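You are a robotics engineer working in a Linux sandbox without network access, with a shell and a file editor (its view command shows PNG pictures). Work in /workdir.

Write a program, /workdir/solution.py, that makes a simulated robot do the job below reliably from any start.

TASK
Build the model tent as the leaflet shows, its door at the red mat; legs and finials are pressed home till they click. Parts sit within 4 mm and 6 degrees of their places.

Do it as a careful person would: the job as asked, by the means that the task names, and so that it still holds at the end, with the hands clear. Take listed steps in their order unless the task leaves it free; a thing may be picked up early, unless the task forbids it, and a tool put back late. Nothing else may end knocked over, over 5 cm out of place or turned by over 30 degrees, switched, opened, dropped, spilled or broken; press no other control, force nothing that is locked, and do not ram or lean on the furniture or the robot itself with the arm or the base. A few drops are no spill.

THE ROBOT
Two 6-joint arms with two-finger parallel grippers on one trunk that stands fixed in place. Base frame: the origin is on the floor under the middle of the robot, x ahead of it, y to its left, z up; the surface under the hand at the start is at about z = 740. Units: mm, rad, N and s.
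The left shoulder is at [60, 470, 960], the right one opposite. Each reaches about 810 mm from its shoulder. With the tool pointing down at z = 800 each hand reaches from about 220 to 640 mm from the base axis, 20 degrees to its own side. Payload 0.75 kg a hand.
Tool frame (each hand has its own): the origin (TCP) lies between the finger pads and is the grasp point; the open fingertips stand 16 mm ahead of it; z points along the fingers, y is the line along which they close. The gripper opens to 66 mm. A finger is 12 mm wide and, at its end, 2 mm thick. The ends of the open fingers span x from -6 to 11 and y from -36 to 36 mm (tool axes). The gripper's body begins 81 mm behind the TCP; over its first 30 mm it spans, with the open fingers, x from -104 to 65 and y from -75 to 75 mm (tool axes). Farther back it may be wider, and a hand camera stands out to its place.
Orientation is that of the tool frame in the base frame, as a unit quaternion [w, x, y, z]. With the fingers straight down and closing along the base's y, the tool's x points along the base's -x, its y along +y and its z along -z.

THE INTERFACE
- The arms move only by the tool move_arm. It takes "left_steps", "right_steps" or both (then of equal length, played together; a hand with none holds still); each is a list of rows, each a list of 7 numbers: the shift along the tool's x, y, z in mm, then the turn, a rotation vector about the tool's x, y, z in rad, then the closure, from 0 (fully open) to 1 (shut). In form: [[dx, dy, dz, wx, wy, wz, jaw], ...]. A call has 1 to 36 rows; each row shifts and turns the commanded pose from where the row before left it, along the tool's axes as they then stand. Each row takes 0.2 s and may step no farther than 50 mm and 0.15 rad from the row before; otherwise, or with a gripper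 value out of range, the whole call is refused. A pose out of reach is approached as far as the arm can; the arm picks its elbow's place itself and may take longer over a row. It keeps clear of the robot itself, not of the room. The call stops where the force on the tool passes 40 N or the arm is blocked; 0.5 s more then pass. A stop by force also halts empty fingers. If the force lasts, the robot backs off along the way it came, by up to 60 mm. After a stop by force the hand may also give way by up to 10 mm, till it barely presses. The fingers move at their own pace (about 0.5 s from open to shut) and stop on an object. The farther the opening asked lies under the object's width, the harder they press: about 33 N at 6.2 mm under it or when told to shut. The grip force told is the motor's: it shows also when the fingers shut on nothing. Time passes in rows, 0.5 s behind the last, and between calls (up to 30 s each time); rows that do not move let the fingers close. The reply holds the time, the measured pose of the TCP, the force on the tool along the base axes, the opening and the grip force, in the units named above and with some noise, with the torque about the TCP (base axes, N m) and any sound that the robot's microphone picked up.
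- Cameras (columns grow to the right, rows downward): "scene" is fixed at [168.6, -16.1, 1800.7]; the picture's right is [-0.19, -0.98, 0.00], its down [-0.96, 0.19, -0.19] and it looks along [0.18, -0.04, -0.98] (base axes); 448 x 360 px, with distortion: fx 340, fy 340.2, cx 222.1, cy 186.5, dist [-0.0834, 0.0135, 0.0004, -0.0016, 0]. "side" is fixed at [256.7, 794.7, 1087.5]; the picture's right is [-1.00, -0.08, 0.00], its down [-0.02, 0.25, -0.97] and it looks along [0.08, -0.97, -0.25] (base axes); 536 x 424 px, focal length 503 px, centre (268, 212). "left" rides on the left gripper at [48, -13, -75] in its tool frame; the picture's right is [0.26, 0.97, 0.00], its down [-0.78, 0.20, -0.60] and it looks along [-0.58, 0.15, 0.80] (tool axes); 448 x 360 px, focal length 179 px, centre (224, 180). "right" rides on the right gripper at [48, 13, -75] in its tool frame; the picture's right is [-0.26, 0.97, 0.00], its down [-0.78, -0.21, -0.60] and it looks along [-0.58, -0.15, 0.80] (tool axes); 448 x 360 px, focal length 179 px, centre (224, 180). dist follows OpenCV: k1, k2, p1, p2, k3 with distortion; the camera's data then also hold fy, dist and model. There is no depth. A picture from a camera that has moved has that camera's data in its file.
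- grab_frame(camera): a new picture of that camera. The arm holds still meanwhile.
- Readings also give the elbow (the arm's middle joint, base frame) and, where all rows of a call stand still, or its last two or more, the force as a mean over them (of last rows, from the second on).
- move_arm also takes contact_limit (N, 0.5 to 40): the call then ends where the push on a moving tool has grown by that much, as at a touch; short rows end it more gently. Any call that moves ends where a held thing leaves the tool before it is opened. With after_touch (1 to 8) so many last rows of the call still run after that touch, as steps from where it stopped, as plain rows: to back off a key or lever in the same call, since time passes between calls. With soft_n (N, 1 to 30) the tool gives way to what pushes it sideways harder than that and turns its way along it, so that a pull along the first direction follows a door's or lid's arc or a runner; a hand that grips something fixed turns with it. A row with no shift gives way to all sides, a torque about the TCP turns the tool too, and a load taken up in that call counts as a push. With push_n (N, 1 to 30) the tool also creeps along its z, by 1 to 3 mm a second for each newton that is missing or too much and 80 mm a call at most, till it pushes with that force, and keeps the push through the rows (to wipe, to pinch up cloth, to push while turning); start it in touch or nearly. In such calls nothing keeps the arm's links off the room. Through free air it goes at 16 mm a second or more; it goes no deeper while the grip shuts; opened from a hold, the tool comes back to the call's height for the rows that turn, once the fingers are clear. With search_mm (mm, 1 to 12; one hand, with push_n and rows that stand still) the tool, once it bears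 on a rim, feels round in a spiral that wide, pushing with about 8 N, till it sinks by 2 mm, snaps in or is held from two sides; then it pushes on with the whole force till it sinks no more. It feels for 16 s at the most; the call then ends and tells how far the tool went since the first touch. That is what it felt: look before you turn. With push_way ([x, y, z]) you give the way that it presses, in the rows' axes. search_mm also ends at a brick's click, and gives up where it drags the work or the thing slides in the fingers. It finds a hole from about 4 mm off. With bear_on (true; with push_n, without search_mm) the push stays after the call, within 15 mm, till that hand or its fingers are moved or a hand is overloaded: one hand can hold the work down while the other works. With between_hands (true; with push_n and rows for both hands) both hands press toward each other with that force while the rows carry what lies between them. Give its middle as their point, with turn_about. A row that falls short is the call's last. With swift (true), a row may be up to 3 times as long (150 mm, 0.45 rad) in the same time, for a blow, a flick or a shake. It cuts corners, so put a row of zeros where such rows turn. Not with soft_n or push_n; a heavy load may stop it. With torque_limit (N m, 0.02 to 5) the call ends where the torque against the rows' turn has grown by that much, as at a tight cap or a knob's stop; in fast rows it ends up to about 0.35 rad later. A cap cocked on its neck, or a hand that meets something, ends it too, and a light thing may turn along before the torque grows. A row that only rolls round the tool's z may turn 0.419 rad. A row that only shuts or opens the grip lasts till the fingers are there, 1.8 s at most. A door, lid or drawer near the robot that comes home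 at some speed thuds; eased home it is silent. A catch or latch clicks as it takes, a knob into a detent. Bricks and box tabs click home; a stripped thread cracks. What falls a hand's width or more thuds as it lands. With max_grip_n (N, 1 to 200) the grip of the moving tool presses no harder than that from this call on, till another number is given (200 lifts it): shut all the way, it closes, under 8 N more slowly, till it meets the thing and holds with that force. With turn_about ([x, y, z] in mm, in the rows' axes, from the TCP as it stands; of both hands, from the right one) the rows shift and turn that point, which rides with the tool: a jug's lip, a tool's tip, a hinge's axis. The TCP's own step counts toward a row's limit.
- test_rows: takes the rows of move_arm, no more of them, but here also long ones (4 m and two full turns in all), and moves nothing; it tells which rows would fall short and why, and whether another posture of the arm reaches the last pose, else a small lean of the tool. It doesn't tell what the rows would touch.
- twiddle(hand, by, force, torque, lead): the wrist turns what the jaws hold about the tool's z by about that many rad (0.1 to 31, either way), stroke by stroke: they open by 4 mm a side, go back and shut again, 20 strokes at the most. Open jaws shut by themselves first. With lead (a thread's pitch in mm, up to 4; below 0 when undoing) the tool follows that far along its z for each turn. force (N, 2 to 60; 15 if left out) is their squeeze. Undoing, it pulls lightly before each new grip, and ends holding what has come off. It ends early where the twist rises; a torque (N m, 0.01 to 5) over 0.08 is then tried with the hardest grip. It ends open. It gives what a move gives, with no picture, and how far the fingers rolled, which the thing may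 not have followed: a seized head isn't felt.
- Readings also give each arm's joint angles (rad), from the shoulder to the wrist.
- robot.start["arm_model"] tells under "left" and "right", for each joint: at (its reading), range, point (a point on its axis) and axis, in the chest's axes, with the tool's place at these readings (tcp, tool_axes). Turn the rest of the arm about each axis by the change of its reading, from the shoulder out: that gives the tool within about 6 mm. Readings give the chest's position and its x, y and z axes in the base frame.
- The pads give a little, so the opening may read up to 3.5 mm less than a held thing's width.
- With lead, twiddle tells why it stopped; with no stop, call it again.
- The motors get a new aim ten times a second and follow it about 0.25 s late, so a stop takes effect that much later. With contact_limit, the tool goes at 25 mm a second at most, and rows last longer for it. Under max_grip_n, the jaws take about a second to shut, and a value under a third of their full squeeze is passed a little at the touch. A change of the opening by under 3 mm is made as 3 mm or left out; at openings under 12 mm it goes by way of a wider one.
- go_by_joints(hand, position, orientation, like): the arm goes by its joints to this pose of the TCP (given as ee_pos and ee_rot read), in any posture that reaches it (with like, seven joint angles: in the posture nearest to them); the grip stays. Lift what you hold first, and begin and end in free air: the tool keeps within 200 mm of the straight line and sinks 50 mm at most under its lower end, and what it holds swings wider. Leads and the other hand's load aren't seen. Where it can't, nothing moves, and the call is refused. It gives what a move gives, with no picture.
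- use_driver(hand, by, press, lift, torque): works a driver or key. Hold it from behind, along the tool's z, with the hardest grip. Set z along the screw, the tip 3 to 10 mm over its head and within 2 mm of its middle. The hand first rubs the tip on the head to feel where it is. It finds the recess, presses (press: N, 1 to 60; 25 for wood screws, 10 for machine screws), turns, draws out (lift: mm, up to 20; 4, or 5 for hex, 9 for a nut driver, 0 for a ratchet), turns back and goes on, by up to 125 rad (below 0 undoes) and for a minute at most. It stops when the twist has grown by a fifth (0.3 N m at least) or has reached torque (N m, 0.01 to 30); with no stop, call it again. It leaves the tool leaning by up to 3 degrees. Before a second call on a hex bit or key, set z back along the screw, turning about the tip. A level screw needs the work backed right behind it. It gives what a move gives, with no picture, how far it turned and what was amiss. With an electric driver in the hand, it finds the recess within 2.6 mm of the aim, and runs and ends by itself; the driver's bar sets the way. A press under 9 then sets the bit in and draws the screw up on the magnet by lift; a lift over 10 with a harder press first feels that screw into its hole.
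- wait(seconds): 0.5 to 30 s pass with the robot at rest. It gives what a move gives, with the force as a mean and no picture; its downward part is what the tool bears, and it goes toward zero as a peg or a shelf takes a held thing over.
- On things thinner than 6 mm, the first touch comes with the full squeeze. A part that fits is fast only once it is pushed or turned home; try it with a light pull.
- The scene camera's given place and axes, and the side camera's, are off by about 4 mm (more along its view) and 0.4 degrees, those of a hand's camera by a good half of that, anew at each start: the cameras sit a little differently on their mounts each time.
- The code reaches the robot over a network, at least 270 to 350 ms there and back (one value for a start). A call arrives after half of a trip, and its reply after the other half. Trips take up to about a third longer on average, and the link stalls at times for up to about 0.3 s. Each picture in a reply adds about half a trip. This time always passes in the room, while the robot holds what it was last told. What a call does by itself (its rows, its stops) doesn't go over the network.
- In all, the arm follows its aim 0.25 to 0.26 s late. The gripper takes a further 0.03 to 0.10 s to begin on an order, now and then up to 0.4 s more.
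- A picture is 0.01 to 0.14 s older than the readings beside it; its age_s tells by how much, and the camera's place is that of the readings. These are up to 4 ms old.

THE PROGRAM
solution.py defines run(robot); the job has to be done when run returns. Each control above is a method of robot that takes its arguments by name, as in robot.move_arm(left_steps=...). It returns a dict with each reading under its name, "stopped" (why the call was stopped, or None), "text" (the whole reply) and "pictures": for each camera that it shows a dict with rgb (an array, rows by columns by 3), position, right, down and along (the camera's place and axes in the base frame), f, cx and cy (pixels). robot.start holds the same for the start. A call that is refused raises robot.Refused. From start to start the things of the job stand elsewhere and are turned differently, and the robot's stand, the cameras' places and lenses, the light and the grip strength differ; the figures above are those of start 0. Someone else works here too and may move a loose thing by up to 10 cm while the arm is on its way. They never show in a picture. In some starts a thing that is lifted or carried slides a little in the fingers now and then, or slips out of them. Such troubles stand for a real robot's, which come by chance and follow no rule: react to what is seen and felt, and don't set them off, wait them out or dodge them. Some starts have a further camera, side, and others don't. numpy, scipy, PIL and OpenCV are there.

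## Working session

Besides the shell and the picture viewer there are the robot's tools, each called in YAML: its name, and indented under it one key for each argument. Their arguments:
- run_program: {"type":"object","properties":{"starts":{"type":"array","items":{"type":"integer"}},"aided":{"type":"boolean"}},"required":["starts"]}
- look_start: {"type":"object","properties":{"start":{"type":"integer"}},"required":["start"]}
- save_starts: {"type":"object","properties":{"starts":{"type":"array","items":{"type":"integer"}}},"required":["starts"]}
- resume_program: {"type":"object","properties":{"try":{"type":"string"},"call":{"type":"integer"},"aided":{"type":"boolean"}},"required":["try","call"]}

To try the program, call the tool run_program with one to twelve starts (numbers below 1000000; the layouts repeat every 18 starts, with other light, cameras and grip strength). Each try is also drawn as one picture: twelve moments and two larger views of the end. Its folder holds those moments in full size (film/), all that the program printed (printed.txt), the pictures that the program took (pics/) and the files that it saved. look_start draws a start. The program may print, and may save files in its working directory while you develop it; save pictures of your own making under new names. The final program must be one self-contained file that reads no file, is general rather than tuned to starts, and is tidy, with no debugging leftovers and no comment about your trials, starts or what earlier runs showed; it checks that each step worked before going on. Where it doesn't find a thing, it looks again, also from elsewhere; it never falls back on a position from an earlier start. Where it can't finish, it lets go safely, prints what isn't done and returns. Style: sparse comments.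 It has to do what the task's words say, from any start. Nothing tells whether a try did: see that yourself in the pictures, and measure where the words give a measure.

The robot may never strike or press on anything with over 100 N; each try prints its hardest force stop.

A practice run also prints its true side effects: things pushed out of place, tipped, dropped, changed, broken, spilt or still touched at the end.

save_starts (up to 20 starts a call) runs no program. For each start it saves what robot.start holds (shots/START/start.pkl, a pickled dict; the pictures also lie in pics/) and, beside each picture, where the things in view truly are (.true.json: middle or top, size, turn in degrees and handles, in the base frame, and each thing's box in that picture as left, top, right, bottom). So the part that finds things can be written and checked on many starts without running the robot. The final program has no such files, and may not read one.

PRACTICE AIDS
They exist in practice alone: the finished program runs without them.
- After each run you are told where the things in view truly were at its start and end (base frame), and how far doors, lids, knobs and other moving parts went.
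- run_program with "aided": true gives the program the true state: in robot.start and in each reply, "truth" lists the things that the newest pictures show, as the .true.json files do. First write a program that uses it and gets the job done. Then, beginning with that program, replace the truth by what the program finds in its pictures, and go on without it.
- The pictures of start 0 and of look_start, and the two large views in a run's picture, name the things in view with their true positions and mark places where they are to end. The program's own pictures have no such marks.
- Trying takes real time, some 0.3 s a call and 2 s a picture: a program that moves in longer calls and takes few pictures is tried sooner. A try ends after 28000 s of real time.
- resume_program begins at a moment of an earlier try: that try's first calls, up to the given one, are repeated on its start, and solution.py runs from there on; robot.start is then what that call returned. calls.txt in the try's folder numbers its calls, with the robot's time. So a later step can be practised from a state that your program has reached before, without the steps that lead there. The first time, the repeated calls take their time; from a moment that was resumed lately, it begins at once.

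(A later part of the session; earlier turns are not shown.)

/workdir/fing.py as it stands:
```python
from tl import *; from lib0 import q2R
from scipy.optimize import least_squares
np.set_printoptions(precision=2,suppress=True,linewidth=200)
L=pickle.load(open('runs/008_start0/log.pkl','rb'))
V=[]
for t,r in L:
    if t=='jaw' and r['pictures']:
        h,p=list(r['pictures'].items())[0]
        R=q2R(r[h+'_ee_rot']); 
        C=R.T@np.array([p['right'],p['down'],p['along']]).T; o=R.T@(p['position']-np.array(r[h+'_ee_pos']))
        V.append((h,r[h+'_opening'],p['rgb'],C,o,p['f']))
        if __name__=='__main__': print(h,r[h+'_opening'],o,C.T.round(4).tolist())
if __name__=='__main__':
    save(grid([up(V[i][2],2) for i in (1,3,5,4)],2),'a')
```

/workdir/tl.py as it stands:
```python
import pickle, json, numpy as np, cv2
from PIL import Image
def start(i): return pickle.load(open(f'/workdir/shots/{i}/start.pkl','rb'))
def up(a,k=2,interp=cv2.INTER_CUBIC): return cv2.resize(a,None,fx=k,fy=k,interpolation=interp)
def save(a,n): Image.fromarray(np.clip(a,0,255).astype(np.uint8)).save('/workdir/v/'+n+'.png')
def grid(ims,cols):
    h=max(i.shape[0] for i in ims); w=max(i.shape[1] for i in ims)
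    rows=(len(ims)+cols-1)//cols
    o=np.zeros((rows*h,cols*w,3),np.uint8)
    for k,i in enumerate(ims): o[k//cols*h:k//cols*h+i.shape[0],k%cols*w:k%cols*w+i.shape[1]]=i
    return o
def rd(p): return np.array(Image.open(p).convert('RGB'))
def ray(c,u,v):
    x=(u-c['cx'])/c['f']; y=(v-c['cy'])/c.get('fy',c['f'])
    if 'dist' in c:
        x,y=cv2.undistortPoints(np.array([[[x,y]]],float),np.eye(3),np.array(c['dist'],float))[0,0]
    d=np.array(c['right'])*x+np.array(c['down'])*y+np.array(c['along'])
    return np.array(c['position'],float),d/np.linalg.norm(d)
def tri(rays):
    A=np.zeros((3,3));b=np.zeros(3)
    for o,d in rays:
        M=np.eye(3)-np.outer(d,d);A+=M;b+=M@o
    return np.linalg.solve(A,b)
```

View /workdir/v/a.png

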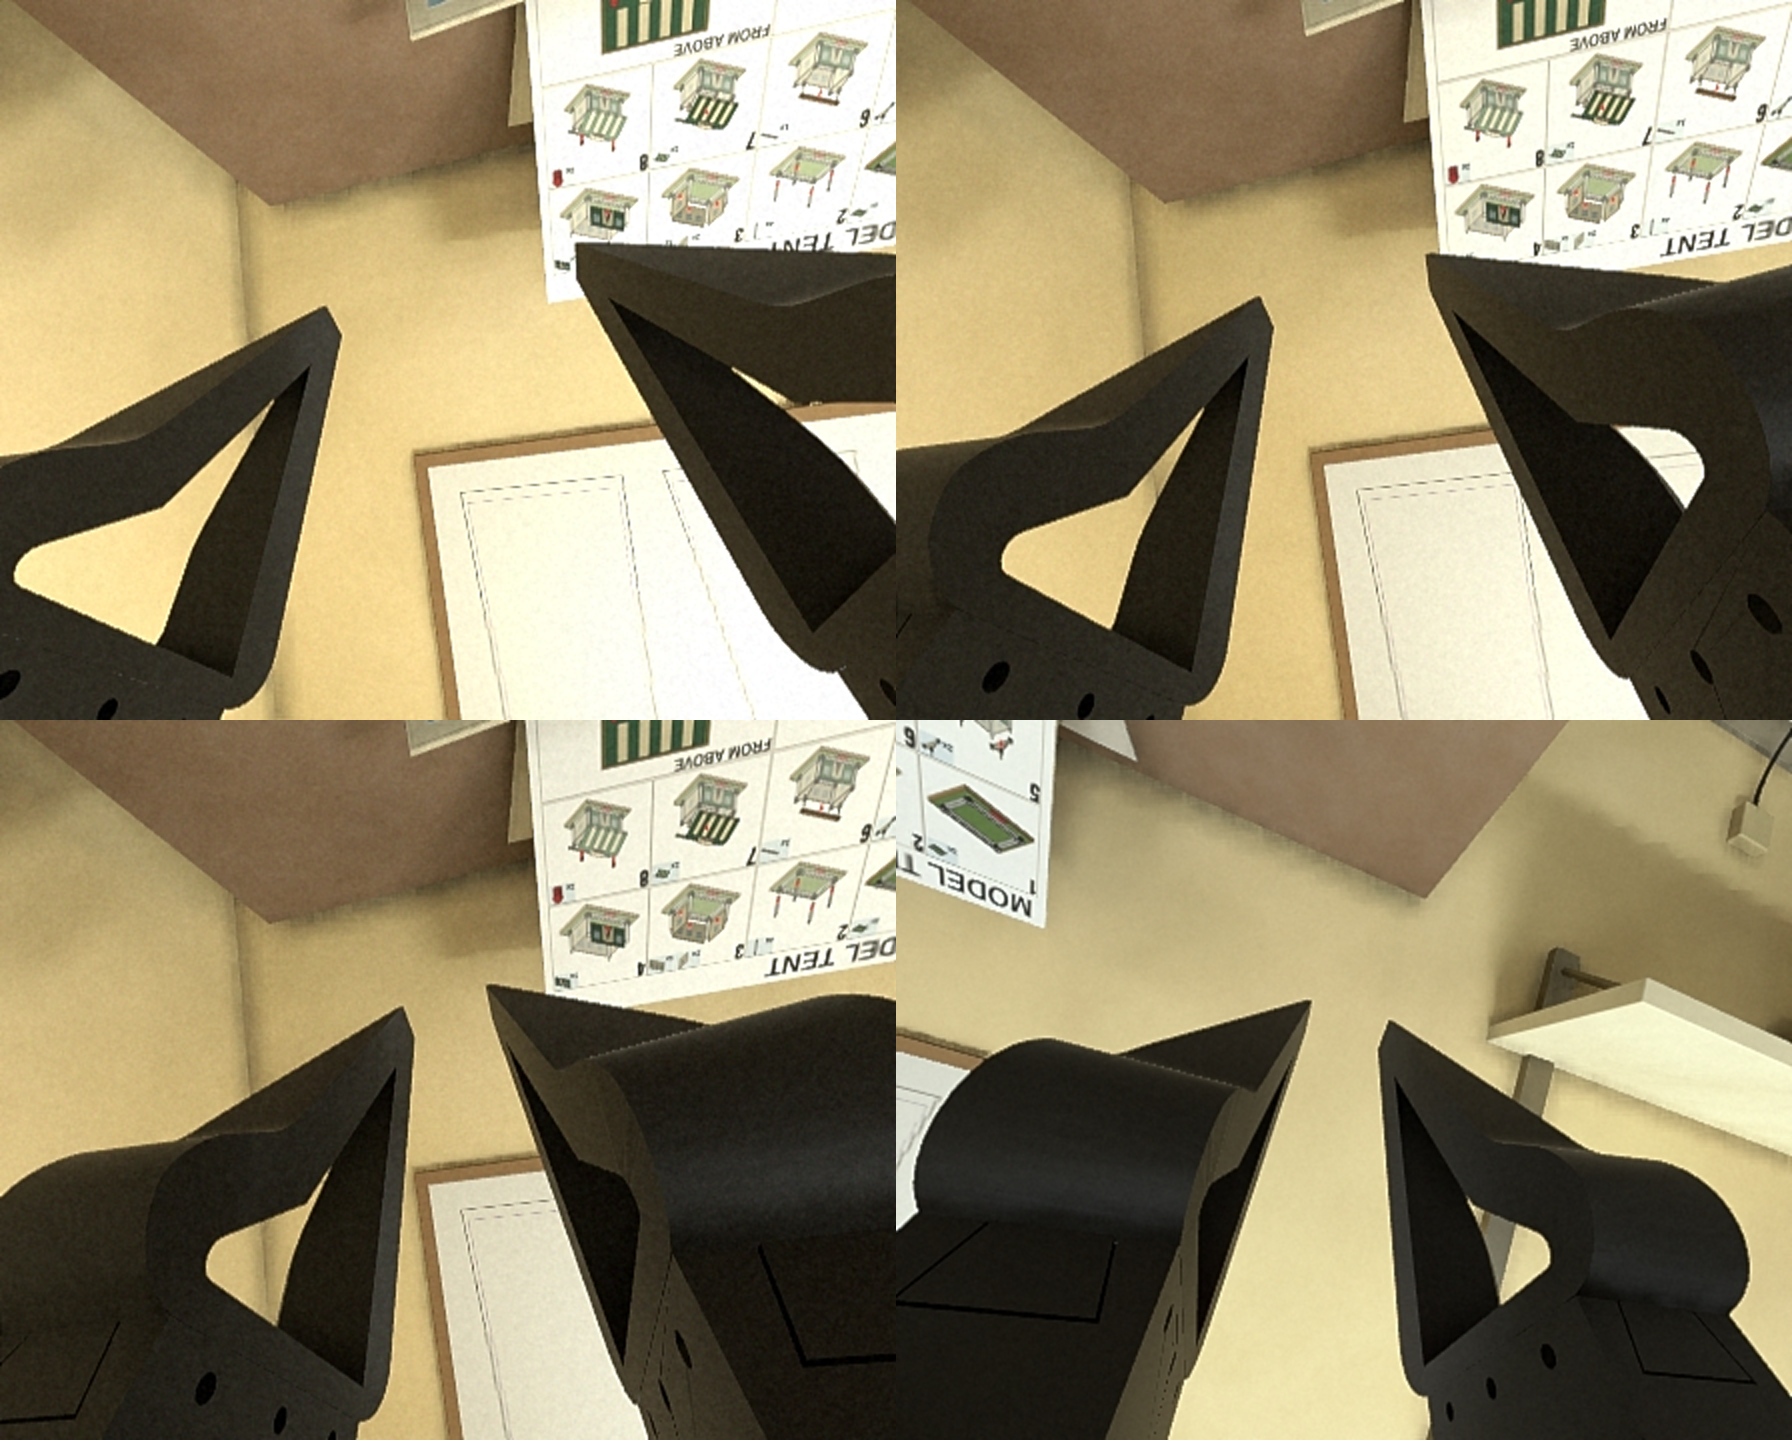

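```bash
cd /workdir; cat > fing2.py <<'E'
from fing import *
C=V[3][3]; o=np.array([47.1,12.2,-75.2]); f=V[3][5]
def pr(P,op,s,o=o):
    X=C.T@(np.array([P[0],s*(P[1]+op/2),P[2]])-o); return 2*(np.array([224,180])+f*X[:2]/X[2])
D={'A':[(65.9,-1,327,306),(44.1,-1,362,297),(22.1,-1,403,287),(65.9,1,577,243),(44.1,1,531,254),(22.1,1,487,265)],
'B':[(65.9,-1,341,336),(44.1,-1,378,328),(22.1,-1,413,318),(65.9,1,578,280),(44.1,1,533,287),(22.1,1,493,298)],
'K':[(65.9,-1,133,440),(44.1,-1,225,428),(22.1,-1,290,402),(65.9,1,790,304),(44.1,1,665,330),(22.1,1,580,341)],
'hapex':[(65.9,-1,308,367),(44.1,-1,352,355),(22.1,-1,396,347),(65.9,1,610,297),(44.1,1,557,312),(22.1,1,508,325)],
'hcorner':[(65.9,-1,234,676),(44.1,-1,296,672),(22.1,-1,363,667),(65.9,1,814,633),(44.1,1,715,640),(22.1,1,625,648)],
'kn':[(65.9,-1,15,577),(44.1,-1,105,565),(22.1,-1,206,548),(44.1,1,808,472)]}
def res(x,only=None):
    return np.concatenate([pr(x[1+3*i:4+3*i],op,s,o+[0,x[0],0])-(u,v) for i,k in enumerate(D) for op,s,u,v in D[k]])
r=least_squares(res,[0]+[0,0,0]*len(D),loss='soft_l1'); print(r.x[0],dict(zip(D,r.x[1:].reshape(-1,3))),np.abs(r.fun).mean())
E
python3 fing2.py
```

```text
-1.6408145584043141 {'A': array([10.73,  0.39, 11.77]), 'B': array([ 1.31,  0.07, 11.14]), 'K': array([ 20.65,   7.84, -41.59]), 'hapex': array([ 4.98,  1.71, -7.62]), 'hcorner': array([-14.73,   7.14, -60.12]), 'kn': array([ 21.04,   7.3 , -59.73])} 1.9897750599533657
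```

```bash
cd /workdir; cat > geo.py <<'E'
import numpy as np
import cv2
from scipy.spatial import ConvexHull
from scipy.spatial.transform import Rotation

# ---------------------------------------------------------------- geometry

UP = np.array([0.0, 0.0, 1.0])


def rot(v):
    return cv2.Rodrigues(np.asarray(v, float))[0]


def rotvec(R):
    return Rotation.from_matrix(R).as_rotvec()


def unit(v):
    return np.asarray(v, float) / max(np.linalg.norm(v), 1e-12)


def pose(p=(0, 0, 0), R=None):
    T = np.eye(4)
    T[:3, 3] = p
    if R is not None:
        T[:3, :3] = R
    return T


def flat(x, y, z, yaw=0.0):
    return pose((x, y, z), rot([0, 0, yaw]))


def inv(T):
    return pose(-T[:3, :3].T @ T[:3, 3], T[:3, :3].T)


def apply(T, pts):
    return np.asarray(pts, float) @ T[:3, :3].T + T[:3, 3]


def yaw_of(T):
    return np.arctan2(T[1, 0] - T[0, 1], T[0, 0] + T[1, 1])


def wrap(a, period=2 * np.pi):
    return (a + period / 2) % period - period / 2


def nudge(T, d):
    """T shifted by d[:3] and turned about its own origin by d[3:], both along the outer axes."""
    return pose(T[:3, 3] + d[:3], rot(d[3:]) @ T[:3, :3])


def gap(A, B):
    """The nudge that takes A to B."""
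    return np.r_[B[:3, 3] - A[:3, 3], rotvec(B[:3, :3] @ A[:3, :3].T)]


def shifted(T, v):
    return pose(T[:3, 3] + v, T[:3, :3])


class Solid:
    """A convex body of one material."""

    def __init__(self, pts, material, paint=False):
        self.pts, self.material, self.paint = np.array(pts, float), material, paint
        hull = ConvexHull(self.pts)
        same = np.abs(hull.equations[:, None] - hull.equations[None]).max(2) < 1e-5
        first, face = np.unique(same.argmax(1), return_inverse=True)
        self.planes = hull.equations[first]
        edges = [(*np.delete(tri, k), face[i], face[j]) for i, tri in enumerate(hull.simplices)
                 for k, j in enumerate(hull.neighbors[i]) if face[i] < face[j]]
        self.edges = np.array(edges)


class Shape:
    def __init__(self, *solids):
        self.solids = [Solid(*s) for s in solids]
        self.pts = np.vstack([s.pts for s in self.solids])
        self.first = np.cumsum([0] + [len(s.pts) for s in self.solids])[:-1]
        self.ends = np.vstack([s.edges[:, :2] + k for s, k in zip(self.solids, self.first)])
        self.normals = np.vstack([s.planes[s.edges[:, 2:], :3] for s in self.solids])
        self.crease = (self.normals[:, 0] * self.normals[:, 1]).sum(1) < 0.8
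E
cat > models.py <<'E'
from geo import *
MATS=['any','table','wood','lawn','red','black','hole','metal','cream','green','glass','canvas','finger','shine']
M={m:i for i,m in enumerate(MATS)}
D=dict(bH=15,bL=120,bW=90,lL=116,lW=86,mL=25,m0=68,m1=87,sx=90,sy=60,sr=11,sH=35,shr=6.5,ri=2.5,ro=5.5,rH=28,rL=77,rW=47,
 gr=6,gS=86,gsr=4,gs1=96,gtr=2.3,gH=100,
 hL=85,hW=18,hH=10,hp=42,hcr=10,hcH=26,
 wH=82,wL=78,wS=48,wt=2,ww=13,w0=36,w1=62,wp=48,dp=52,dw=13,d0=36,d1=62,dx=24,dz=58,dt=70,dxx=10,dzz=50,
 kL=70,kW=72,kH=10,kp=38,krL=35,kri=3,kro=7,krH=24,
 vy=60,vr=9,vH=16,vhr=4.6,ar=8,a0=28,a1=48,pr=3,pH=77,f0=12,f1=38,fr=3,c0=4,
 qL=80,qW=42,qH=10,qx=25.5,
 oL=101,oW=8,oH=12,ohr=3.6,ox=90,
 fL=108,fw=14,fH=62,fW=83,fE=16,ft=3,nL=30,nW=10,nH=76,fhr=4,fx=90,sp=24,sw=12,
 ir=7,i1=14,ib=8.5,ic=17,iH=27,
 t0=0,t1=11,tz=15,tt=2,b0=-22,b1=25,bz=-68,by=3,bY=25,kx=30,kz0=-44,kz1=-56,ky=8,kY=30)
def box(x,y,z):
    x,y=[(-v,v) if np.isscalar(v) else v for v in (x,y)]
    return [(a,b,c) for a in x for b in y for c in z]
def lathe(profile,x=0,y=0,n=20):
    a=np.arange(n)*2*np.pi/n
    return np.vstack([np.c_[x+r*np.cos(a),y+r*np.sin(a),np.full(n,z)] for r,z in profile])
def drum(r,z0,z1,x=0,y=0,n=20): return lathe([(r,z0),(r,z1)],x,y,n)
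S=(-1,1); e=0.05
def spec(name,d):
    g=type('D',(),d)
    if name=='base':
        o=[(box(g.bL,g.bW,(0,g.bH)),'wood'),(box(g.lL,g.lW,(g.bH,g.bH+e)),'lawn',True),(box(g.mL,(-g.m1,-g.m0),(g.bH,g.bH+.6)),'red',True)]
        for a in S:
            for b in S:
                o+=[(drum(g.sr,g.bH,g.sH,a*g.sx,b*g.sy),'black'),(drum(g.shr,g.sH-2,g.sH+e,a*g.sx,b*g.sy),'black',True)][:1]
                o+=[(box(g.rL,(a*g.sy+b*g.ri,a*g.sy+b*g.ro),(g.bH,g.rH)),'metal'),(box((a*g.sx+b*g.ri,a*g.sx+b*g.ro),g.rW,(g.bH,g.rH)),'metal')]
        return o
    if name=='leg': return [(drum(g.gr,0,g.gS),'metal'),(lathe([(g.gsr,g.gS),(g.gsr,g.gs1),(g.gtr,g.gH)]),'metal')]
    if name=='leg holder': return [(box(g.hL,g.hW,(0,g.hH)),'wood')]+[(drum(g.hcr,g.hH,g.hcH,(i-1.5)*g.hp),'wood') for i in range(4)]
    if name=='end wall': return [(box(g.wS,g.wt,(0,g.wH)),'cream'),(box(g.ww,g.wt+e,(g.w0,g.w1)),'glass',True)]
    if name=='window wall': return [(box(g.wL,g.wt,(0,g.wH)),'cream')]+[(box((x-g.ww,x+g.ww),g.wt+e,(g.w0,g.w1)),'glass',True) for x in (-g.wp,0,g.wp)]
    if name=='door wall': return [(box(g.wL,g.wt,(0,g.wH)),'green')]+[(box((x-g.dw,x+g.dw),g.wt+e,(g.d0,g.d1)),'glass',True) for x in (-g.dp,g.dp)]+[(box(g.dx,g.wt+e,(1,g.dz))+[(0,s*(g.wt+e),g.dt) for s in S],'cream',True),([(x,s*(g.wt+2*e),z) for s in S for x,z in((-g.dxx,1),(g.dxx,1),(0,g.dzz))],'black',True)]
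    if name=='wall holder': return [(box(g.kL,g.kW,(0,g.kH)),'wood')]+[(box(g.krL,((i-1.5)*g.kp+s*g.kri,(i-1.5)*g.kp+s*g.kro),(g.kH,g.krH)),'wood') for i in range(4) for s in S]
    if name=='gable':
        o=[(drum(g.ar,g.a0,g.a1),'black'),(lathe([(g.pr,g.a1),(g.pr,g.pH-3),(g.pr-1.3,g.pH)],n=12),'metal')]
        for s in S:
            o+=[(drum(g.vr,0,g.vH,0,s*g.vy),'black'),([(g.fr*np.cos(a),s*y,z+g.fr*np.sin(a)) for a in np.arange(12)*np.pi/6 for y,z in ((52,g.f0),(7,g.f1))],'metal')]
        return o+[([(x,y,z) for x in (-1,1) for y,z in ((-52,g.c0),(52,g.c0),(52,g.f0),(-52,g.f0),(7,g.f1),(-7,g.f1))],'canvas')]
    if name=='gable holder': return [(box(g.qL,g.qW,(0,g.qH)),'wood')]
    if name=='pole': return [(box(g.oL,g.oW,(0,g.oH)),'wood')]+[(drum(g.ohr,-e,g.oH+e,s*g.ox,n=12),'hole',True) for s in S]
    if name=='roof':
        o=[(box(g.fL,g.fw,(g.fH-g.ft,g.fH)),'green'),(box(g.nL,g.nW,(g.fH,g.nH)),'cream')]
        def slope(x0,x1,s,t,up): return [(x,s*y,z+k) for x in (x0,x1) for y,z in ((g.fw,g.fH),(g.fW,g.fE)) for k in (-t,up)]
        for s in S:
            o+=[(slope(-g.fL,g.fL,s,g.ft,0),'green'),(box(g.fL,(s*(g.fW-2),s*g.fW),(0,g.fE-g.ft)),'green'),(drum(g.fhr,g.fH,g.fH+e,s*g.fx,n=12),'any',True)]
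            o+=[(slope(k*g.sp-g.sw,k*g.sp+g.sw,s,0,e),'cream',True) for k in (-3,-1,1,3)]
            o+=[(box((k*g.sp-g.sw,k*g.sp+g.sw),(s*g.fW,s*(g.fW+e)),(0,g.fE)),'cream',True) for k in (-3,-1,1,3)]
        return o
    if name=='finial':
        return [(drum(g.ir,0,g.i1,n=16),'red'),(lathe([(g.ib*np.cos(a),g.ic+g.ib*np.sin(a)) for a in (-.6,-.2,.2,.6)]+[(.4,g.iH)],n=16),'red')]
    if name in('finger+','finger-'):
        s=1 if name[-1]=='+' else -1
        a=[(x,y,g.tz) for x in (g.t0,g.t1) for y in (0,g.tt)]+[(x,y,g.bz) for x in (g.b0,g.b1) for y in (g.by,g.bY)]
        k=[(x,y,z) for y in (g.ky,g.kY) for x,z in ((18,g.kz0),(g.kx-3,g.kz0-4),(g.kx,g.kz1),(g.kx,-85),(-22,-85),(-22,-68))]
        return [(np.array(p)*[1,s,1],'finger') for p in (a,k)]
NAMES=['base','leg','leg holder','end wall','window wall','door wall','wall holder','gable','gable holder','pole','roof','finial','finger+','finger-']
import os,json
if os.path.exists('/workdir/dims.json'): D.update(json.load(open('/workdir/dims.json')))
SH={n:Shape(*spec(n,D)) for n in NAMES}
E
cat > vis0.py <<'E'
from models import *
from scipy import ndimage as ndi
class View:
    def __init__(s,pic):
        rgb=pic['rgb']; s.f=pic['f']; s.c=np.array([pic['cx'],pic['cy']])
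        if 'dist' in pic:
            K=np.array([[pic['f'],0,pic['cx']],[0,pic.get('fy',pic['f']),pic['cy']],[0,0,1]]);K2=K.copy();K2[1,1]=s.f
            rgb=cv2.undistort(rgb,K,np.array(pic['dist'],float),None,K2)
        s.c=s.c-.5
        s.rgb=rgb; s.size=np.array(rgb.shape[1::-1]); s.img=rgb.astype(np.float32)
        U,_,V=np.linalg.svd(np.array([pic['right'],pic['down'],pic['along']],float).T)
        s.T=pose(pic['position'],U@V)
    def pix(s,X): return s.c+s.f*X[...,:2]/np.maximum(X[...,2:],1.0)
    def cast(s,scene,u):
        d=np.c_[(u-s.c)/s.f,np.ones(len(u))]; depth=np.full(len(u),1e9); mat=np.zeros(len(u),int); face=np.full(len(u),-1); who=np.full(len(u),-1)
        dz=d@s.T[2,:3]; t=np.where(dz<-1e-6,(740-s.T[2,3])/np.minimum(dz,-1e-6),1e9)
        P=apply(s.T,d*np.minimum(t,1e5)[:,None]); on=(P[:,0]>200)&(P[:,0]<680)&(abs(P[:,1])<560)
        mat[on]=M['table']; depth[on]=t[on]+.3
        k=0; Ti=inv(s.T)
        for b,(sh,T) in enumerate(scene):
            A=Ti@T; X=apply(A,sh.pts); U=s.pix(X); lo=np.minimum.reduceat(U,sh.first); hi=np.maximum.reduceat(U,sh.first); far=np.maximum.reduceat(X[:,2],sh.first)
            for i,so in enumerate(sh.solids):
                k+=1
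                if far[i]<5 or (hi[i]<0).any() or (lo[i]>s.size).any(): continue
                j=np.flatnonzero((u[:,0]>=lo[i,0])&(u[:,0]<=hi[i,0])&(u[:,1]>=lo[i,1])&(u[:,1]<=hi[i,1]))
                if not len(j): continue
                n=so.planes[:,:3]@A[:3,:3].T; off=so.planes[:,3]-n@A[:3,3]; den=d[j]@n.T; den[den==0]=1e-12; t=-off/den
                tin=np.where(den<0,t,-1e9); f=tin.argmax(1); tin=tin.max(1); hit=(tin<=np.where(den>0,t,1e9).min(1))&(tin<depth[j])&(tin>0)
                j=j[hit]; depth[j]=tin[hit]; mat[j]=M[so.material]; face[j]=k*1000+f[hit]; who[j]=b
        return depth,mat,face,who
    def samples(s,scene,step=3.0,side=1.3,only=None):
        out=[]; Ti=inv(s.T)
        for b,(sh,T) in enumerate(scene):
            if only is not None and b not in only: continue
            A=Ti@T; X=apply(A,sh.pts)[sh.ends]; front=(sh.normals@A[:3,:3].T*X[:,:1]).sum(2)<0
            U=s.pix(X); L=np.linalg.norm(U[:,1]-U[:,0],axis=1)
            e=np.flatnonzero(((front[:,0]!=front[:,1])|(front.any(1)&sh.crease))&(X[:,:,2].min(1)>3)&(L>.3)&(U.max(1)>0).all(1)&(U.min(1)<s.size).all(1))
            if not len(e): continue
            Lc=np.minimum(L[e],900); cum=np.cumsum(Lc); at=np.arange(step/2,cum[-1],step); k=np.searchsorted(cum,at); t=1-(cum[k]-at)/Lc[k]; e=e[k]
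            z0,z1=X[e,0,2],X[e,1,2]; t=t*z0/(t*z0+(1-t)*z1)
            out.append((np.full(len(e),b),e,t,X[e,0]+(X[e,1]-X[e,0])*t[:,None],((U[e,1]-U[e,0])/L[e,None])[:,::-1]*[1,-1]))
        b,e,t,X,n=[np.concatenate(c) for c in zip(*out)]; u=s.pix(X); ok=((u>3)&(u<s.size-4)).all(1)
        b,e,t,X,n,u=[a[ok] for a in (b,e,t,X,n,u)]
        depth,mat,face,who=[a.reshape(3,-1) for a in s.cast(scene,np.vstack([u,u-side*n,u+side*n]))]
        ok=(depth[0]>X[:,2]-.6)&(face[1]!=face[2])&((who[1]==b)|(who[2]==b))
        for k in (1,2): ok&=(who[k]==b)|(depth[k]>X[:,2]-3)
        r=dict(b=b,e=e,t=t,X=X,n=n,u=u,ma=mat[1],mb=mat[2]); r={k:v[ok] for k,v in r.items()}
        d=r['u'][:,None]-r['u'][None]; dup=np.tril((abs((d*r['n'][:,None]).sum(2))<.5)&((d**2).sum(2)<(step*.7)**2)&(r['e'][:,None]!=r['e'][None])&(abs(r['n']@r['n'].T)>.97),-1).any(1)
        return {k:v[~dup] for k,v in r.items()}
    def profiles(s,sm,R):
        t=np.arange(-R-2,R+2.01,.5,dtype=np.float32); tang=sm['n'][:,::-1]*[1,-1]; p=0
        for k in (-1,0,1):
            q=((sm['u']+k*tang)[:,None]+t[None,:,None]*sm['n'][:,None]).astype(np.float32)
            p=p+cv2.remap(s.img,q[...,0],q[...,1],cv2.INTER_LINEAR,borderMode=cv2.BORDER_REPLICATE)/3
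        return t,p
def draw(v,sm,k=3,col=None):
    im=cv2.resize(v.rgb,None,fx=k,fy=k,interpolation=cv2.INTER_CUBIC)
    for i,u in enumerate(sm['u']):
        cv2.circle(im,tuple(np.round(((u+.5)*k-.5)*16).astype(int)),14,(0,255,255) if col is None else col[i],-1,cv2.LINE_AA,4)
    return im
def truth_scene(things):
    T={}; sc=[]
    for x in things:
        n={'model base':'base','tent leg':'leg','gable frame':'gable','ridge pole':'pole','striped roof':'roof'}.get(x['name'],x['name'])
        c=x['centre']; a=np.radians(x['yaw'])
        if 'holder' in n: continue
        if n=='finial': P=pose(c,rot([0,0,a])@rot([0,np.radians(x['tilt']),0]))@pose((0,0,-13.5))
        else: P=flat(c[0],c[1],x['foot_top_z'][0],a)
        sc.append([n,P])
    for hn,kinds,da in (('leg holder',('leg',),0),('gable holder',('gable',),np.pi/2),('wall holder',('end wall','door wall','window wall'),0)):
        L=[P for n,P in sc if n in kinds]
        if L: c=np.mean([P[:3,3] for P in L],0); sc.append([hn,flat(c[0],c[1],740,yaw_of(L[0])+da)])
    return sc
E
cat > t1.py <<'E'
from vis0 import *; from tl import *; from lib0 import q2R
import time
L=pickle.load(open('runs/007_start0/log.pkl','rb')); Mm=pickle.load(open('runs/006_start0/log.pkl','rb'))
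th=json.load(open('shots/0/pics/000_scene.true.json'))['things']
ims=[]
for r in (L[28][1],Mm[5][1],Mm[18][1],[r for t,r in Mm if t=='wall' and r['pictures']][2]):
    h,p=list(r['pictures'].items())[0]; v=View(p)
    H=pose(r[h+'_ee_pos'],q2R(r[h+'_ee_rot'])); op=r[h+'_opening']
    sc=[(SH[n],P) for n,P in truth_scene(th)]+[(SH['finger+'],H@pose((0,op/2,0))),(SH['finger-'],H@pose((0,-op/2,0)))]
    t=time.time(); sm=v.samples(sc); print(time.time()-t,len(sm['u']))
    ims.append(draw(v,sm,2)[::-1,::-1])
save(grid(ims,2),'a')
E
python3 t1.py
```

```text
0.4529719352722168 2084Traceback (most recent call last):
  File "/workdir/t1.py", line 7, in <module>
    h,p=list(r['pictures'].items())[0]; v=View(p)
        ~~~~~~~~~~~~~~~~~~~~~~~~~~~^^^
IndexError: list index out of range
```

View /workdir/v/a.png

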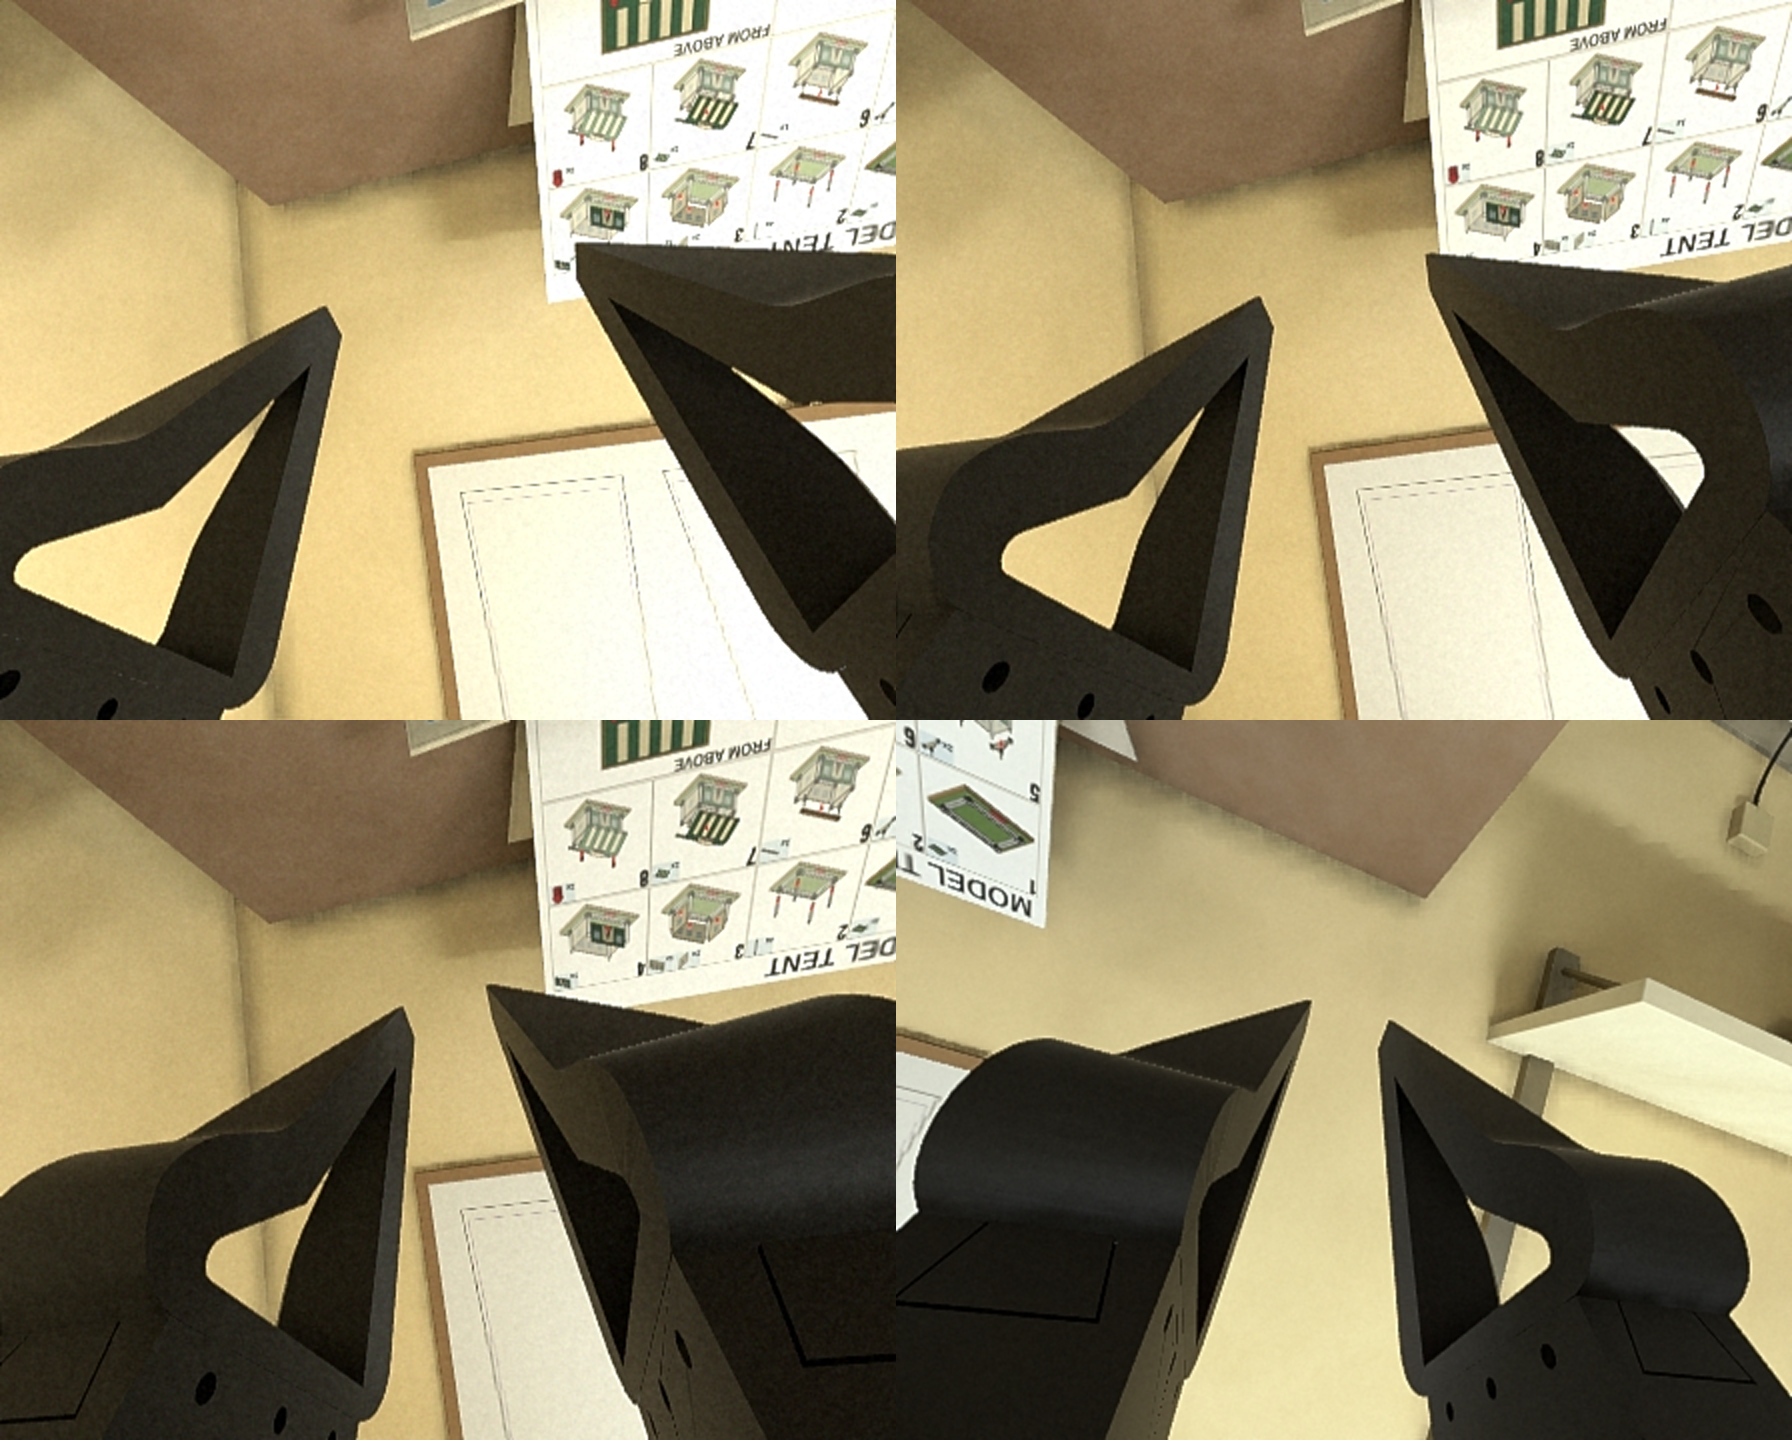

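```bash
cd /workdir; python3 - <<'E'
s=open('vis0.py').read()
a=s.index("        d=r['u'][:,None]-r['u'][None]"); b=s.index("        return {k:v[~dup]")
s=s[:a]+"""        i,j=cKDTree(r['u']).query_pairs(step*.7,output_type='ndarray').T; dup=np.zeros(len(r['u']),bool)
        dup[j[(abs(((r['u'][i]-r['u'][j])*r['n'][i]).sum(1))<.5)&(r['e'][i]!=r['e'][j])&(abs((r['n'][i]*r['n'][j]).sum(1))>.97)]]=True
"""+s[b:]
s=s.replace("from scipy import ndimage as ndi","from scipy import ndimage as ndi\nfrom scipy.spatial import cKDTree")
open('vis0.py','w').write(s)
E
sed -i 's/Mm\[5\]\[1\],Mm\[18\]\[1\]/Mm[4][1],Mm[17][1]/' t1.py; rm v/a.png; python3 t1.py
```

```text
0.019197940826416016 2086
0.015157461166381836 1708
0.010163307189941406 1238
0.017390966415405273 1812
```

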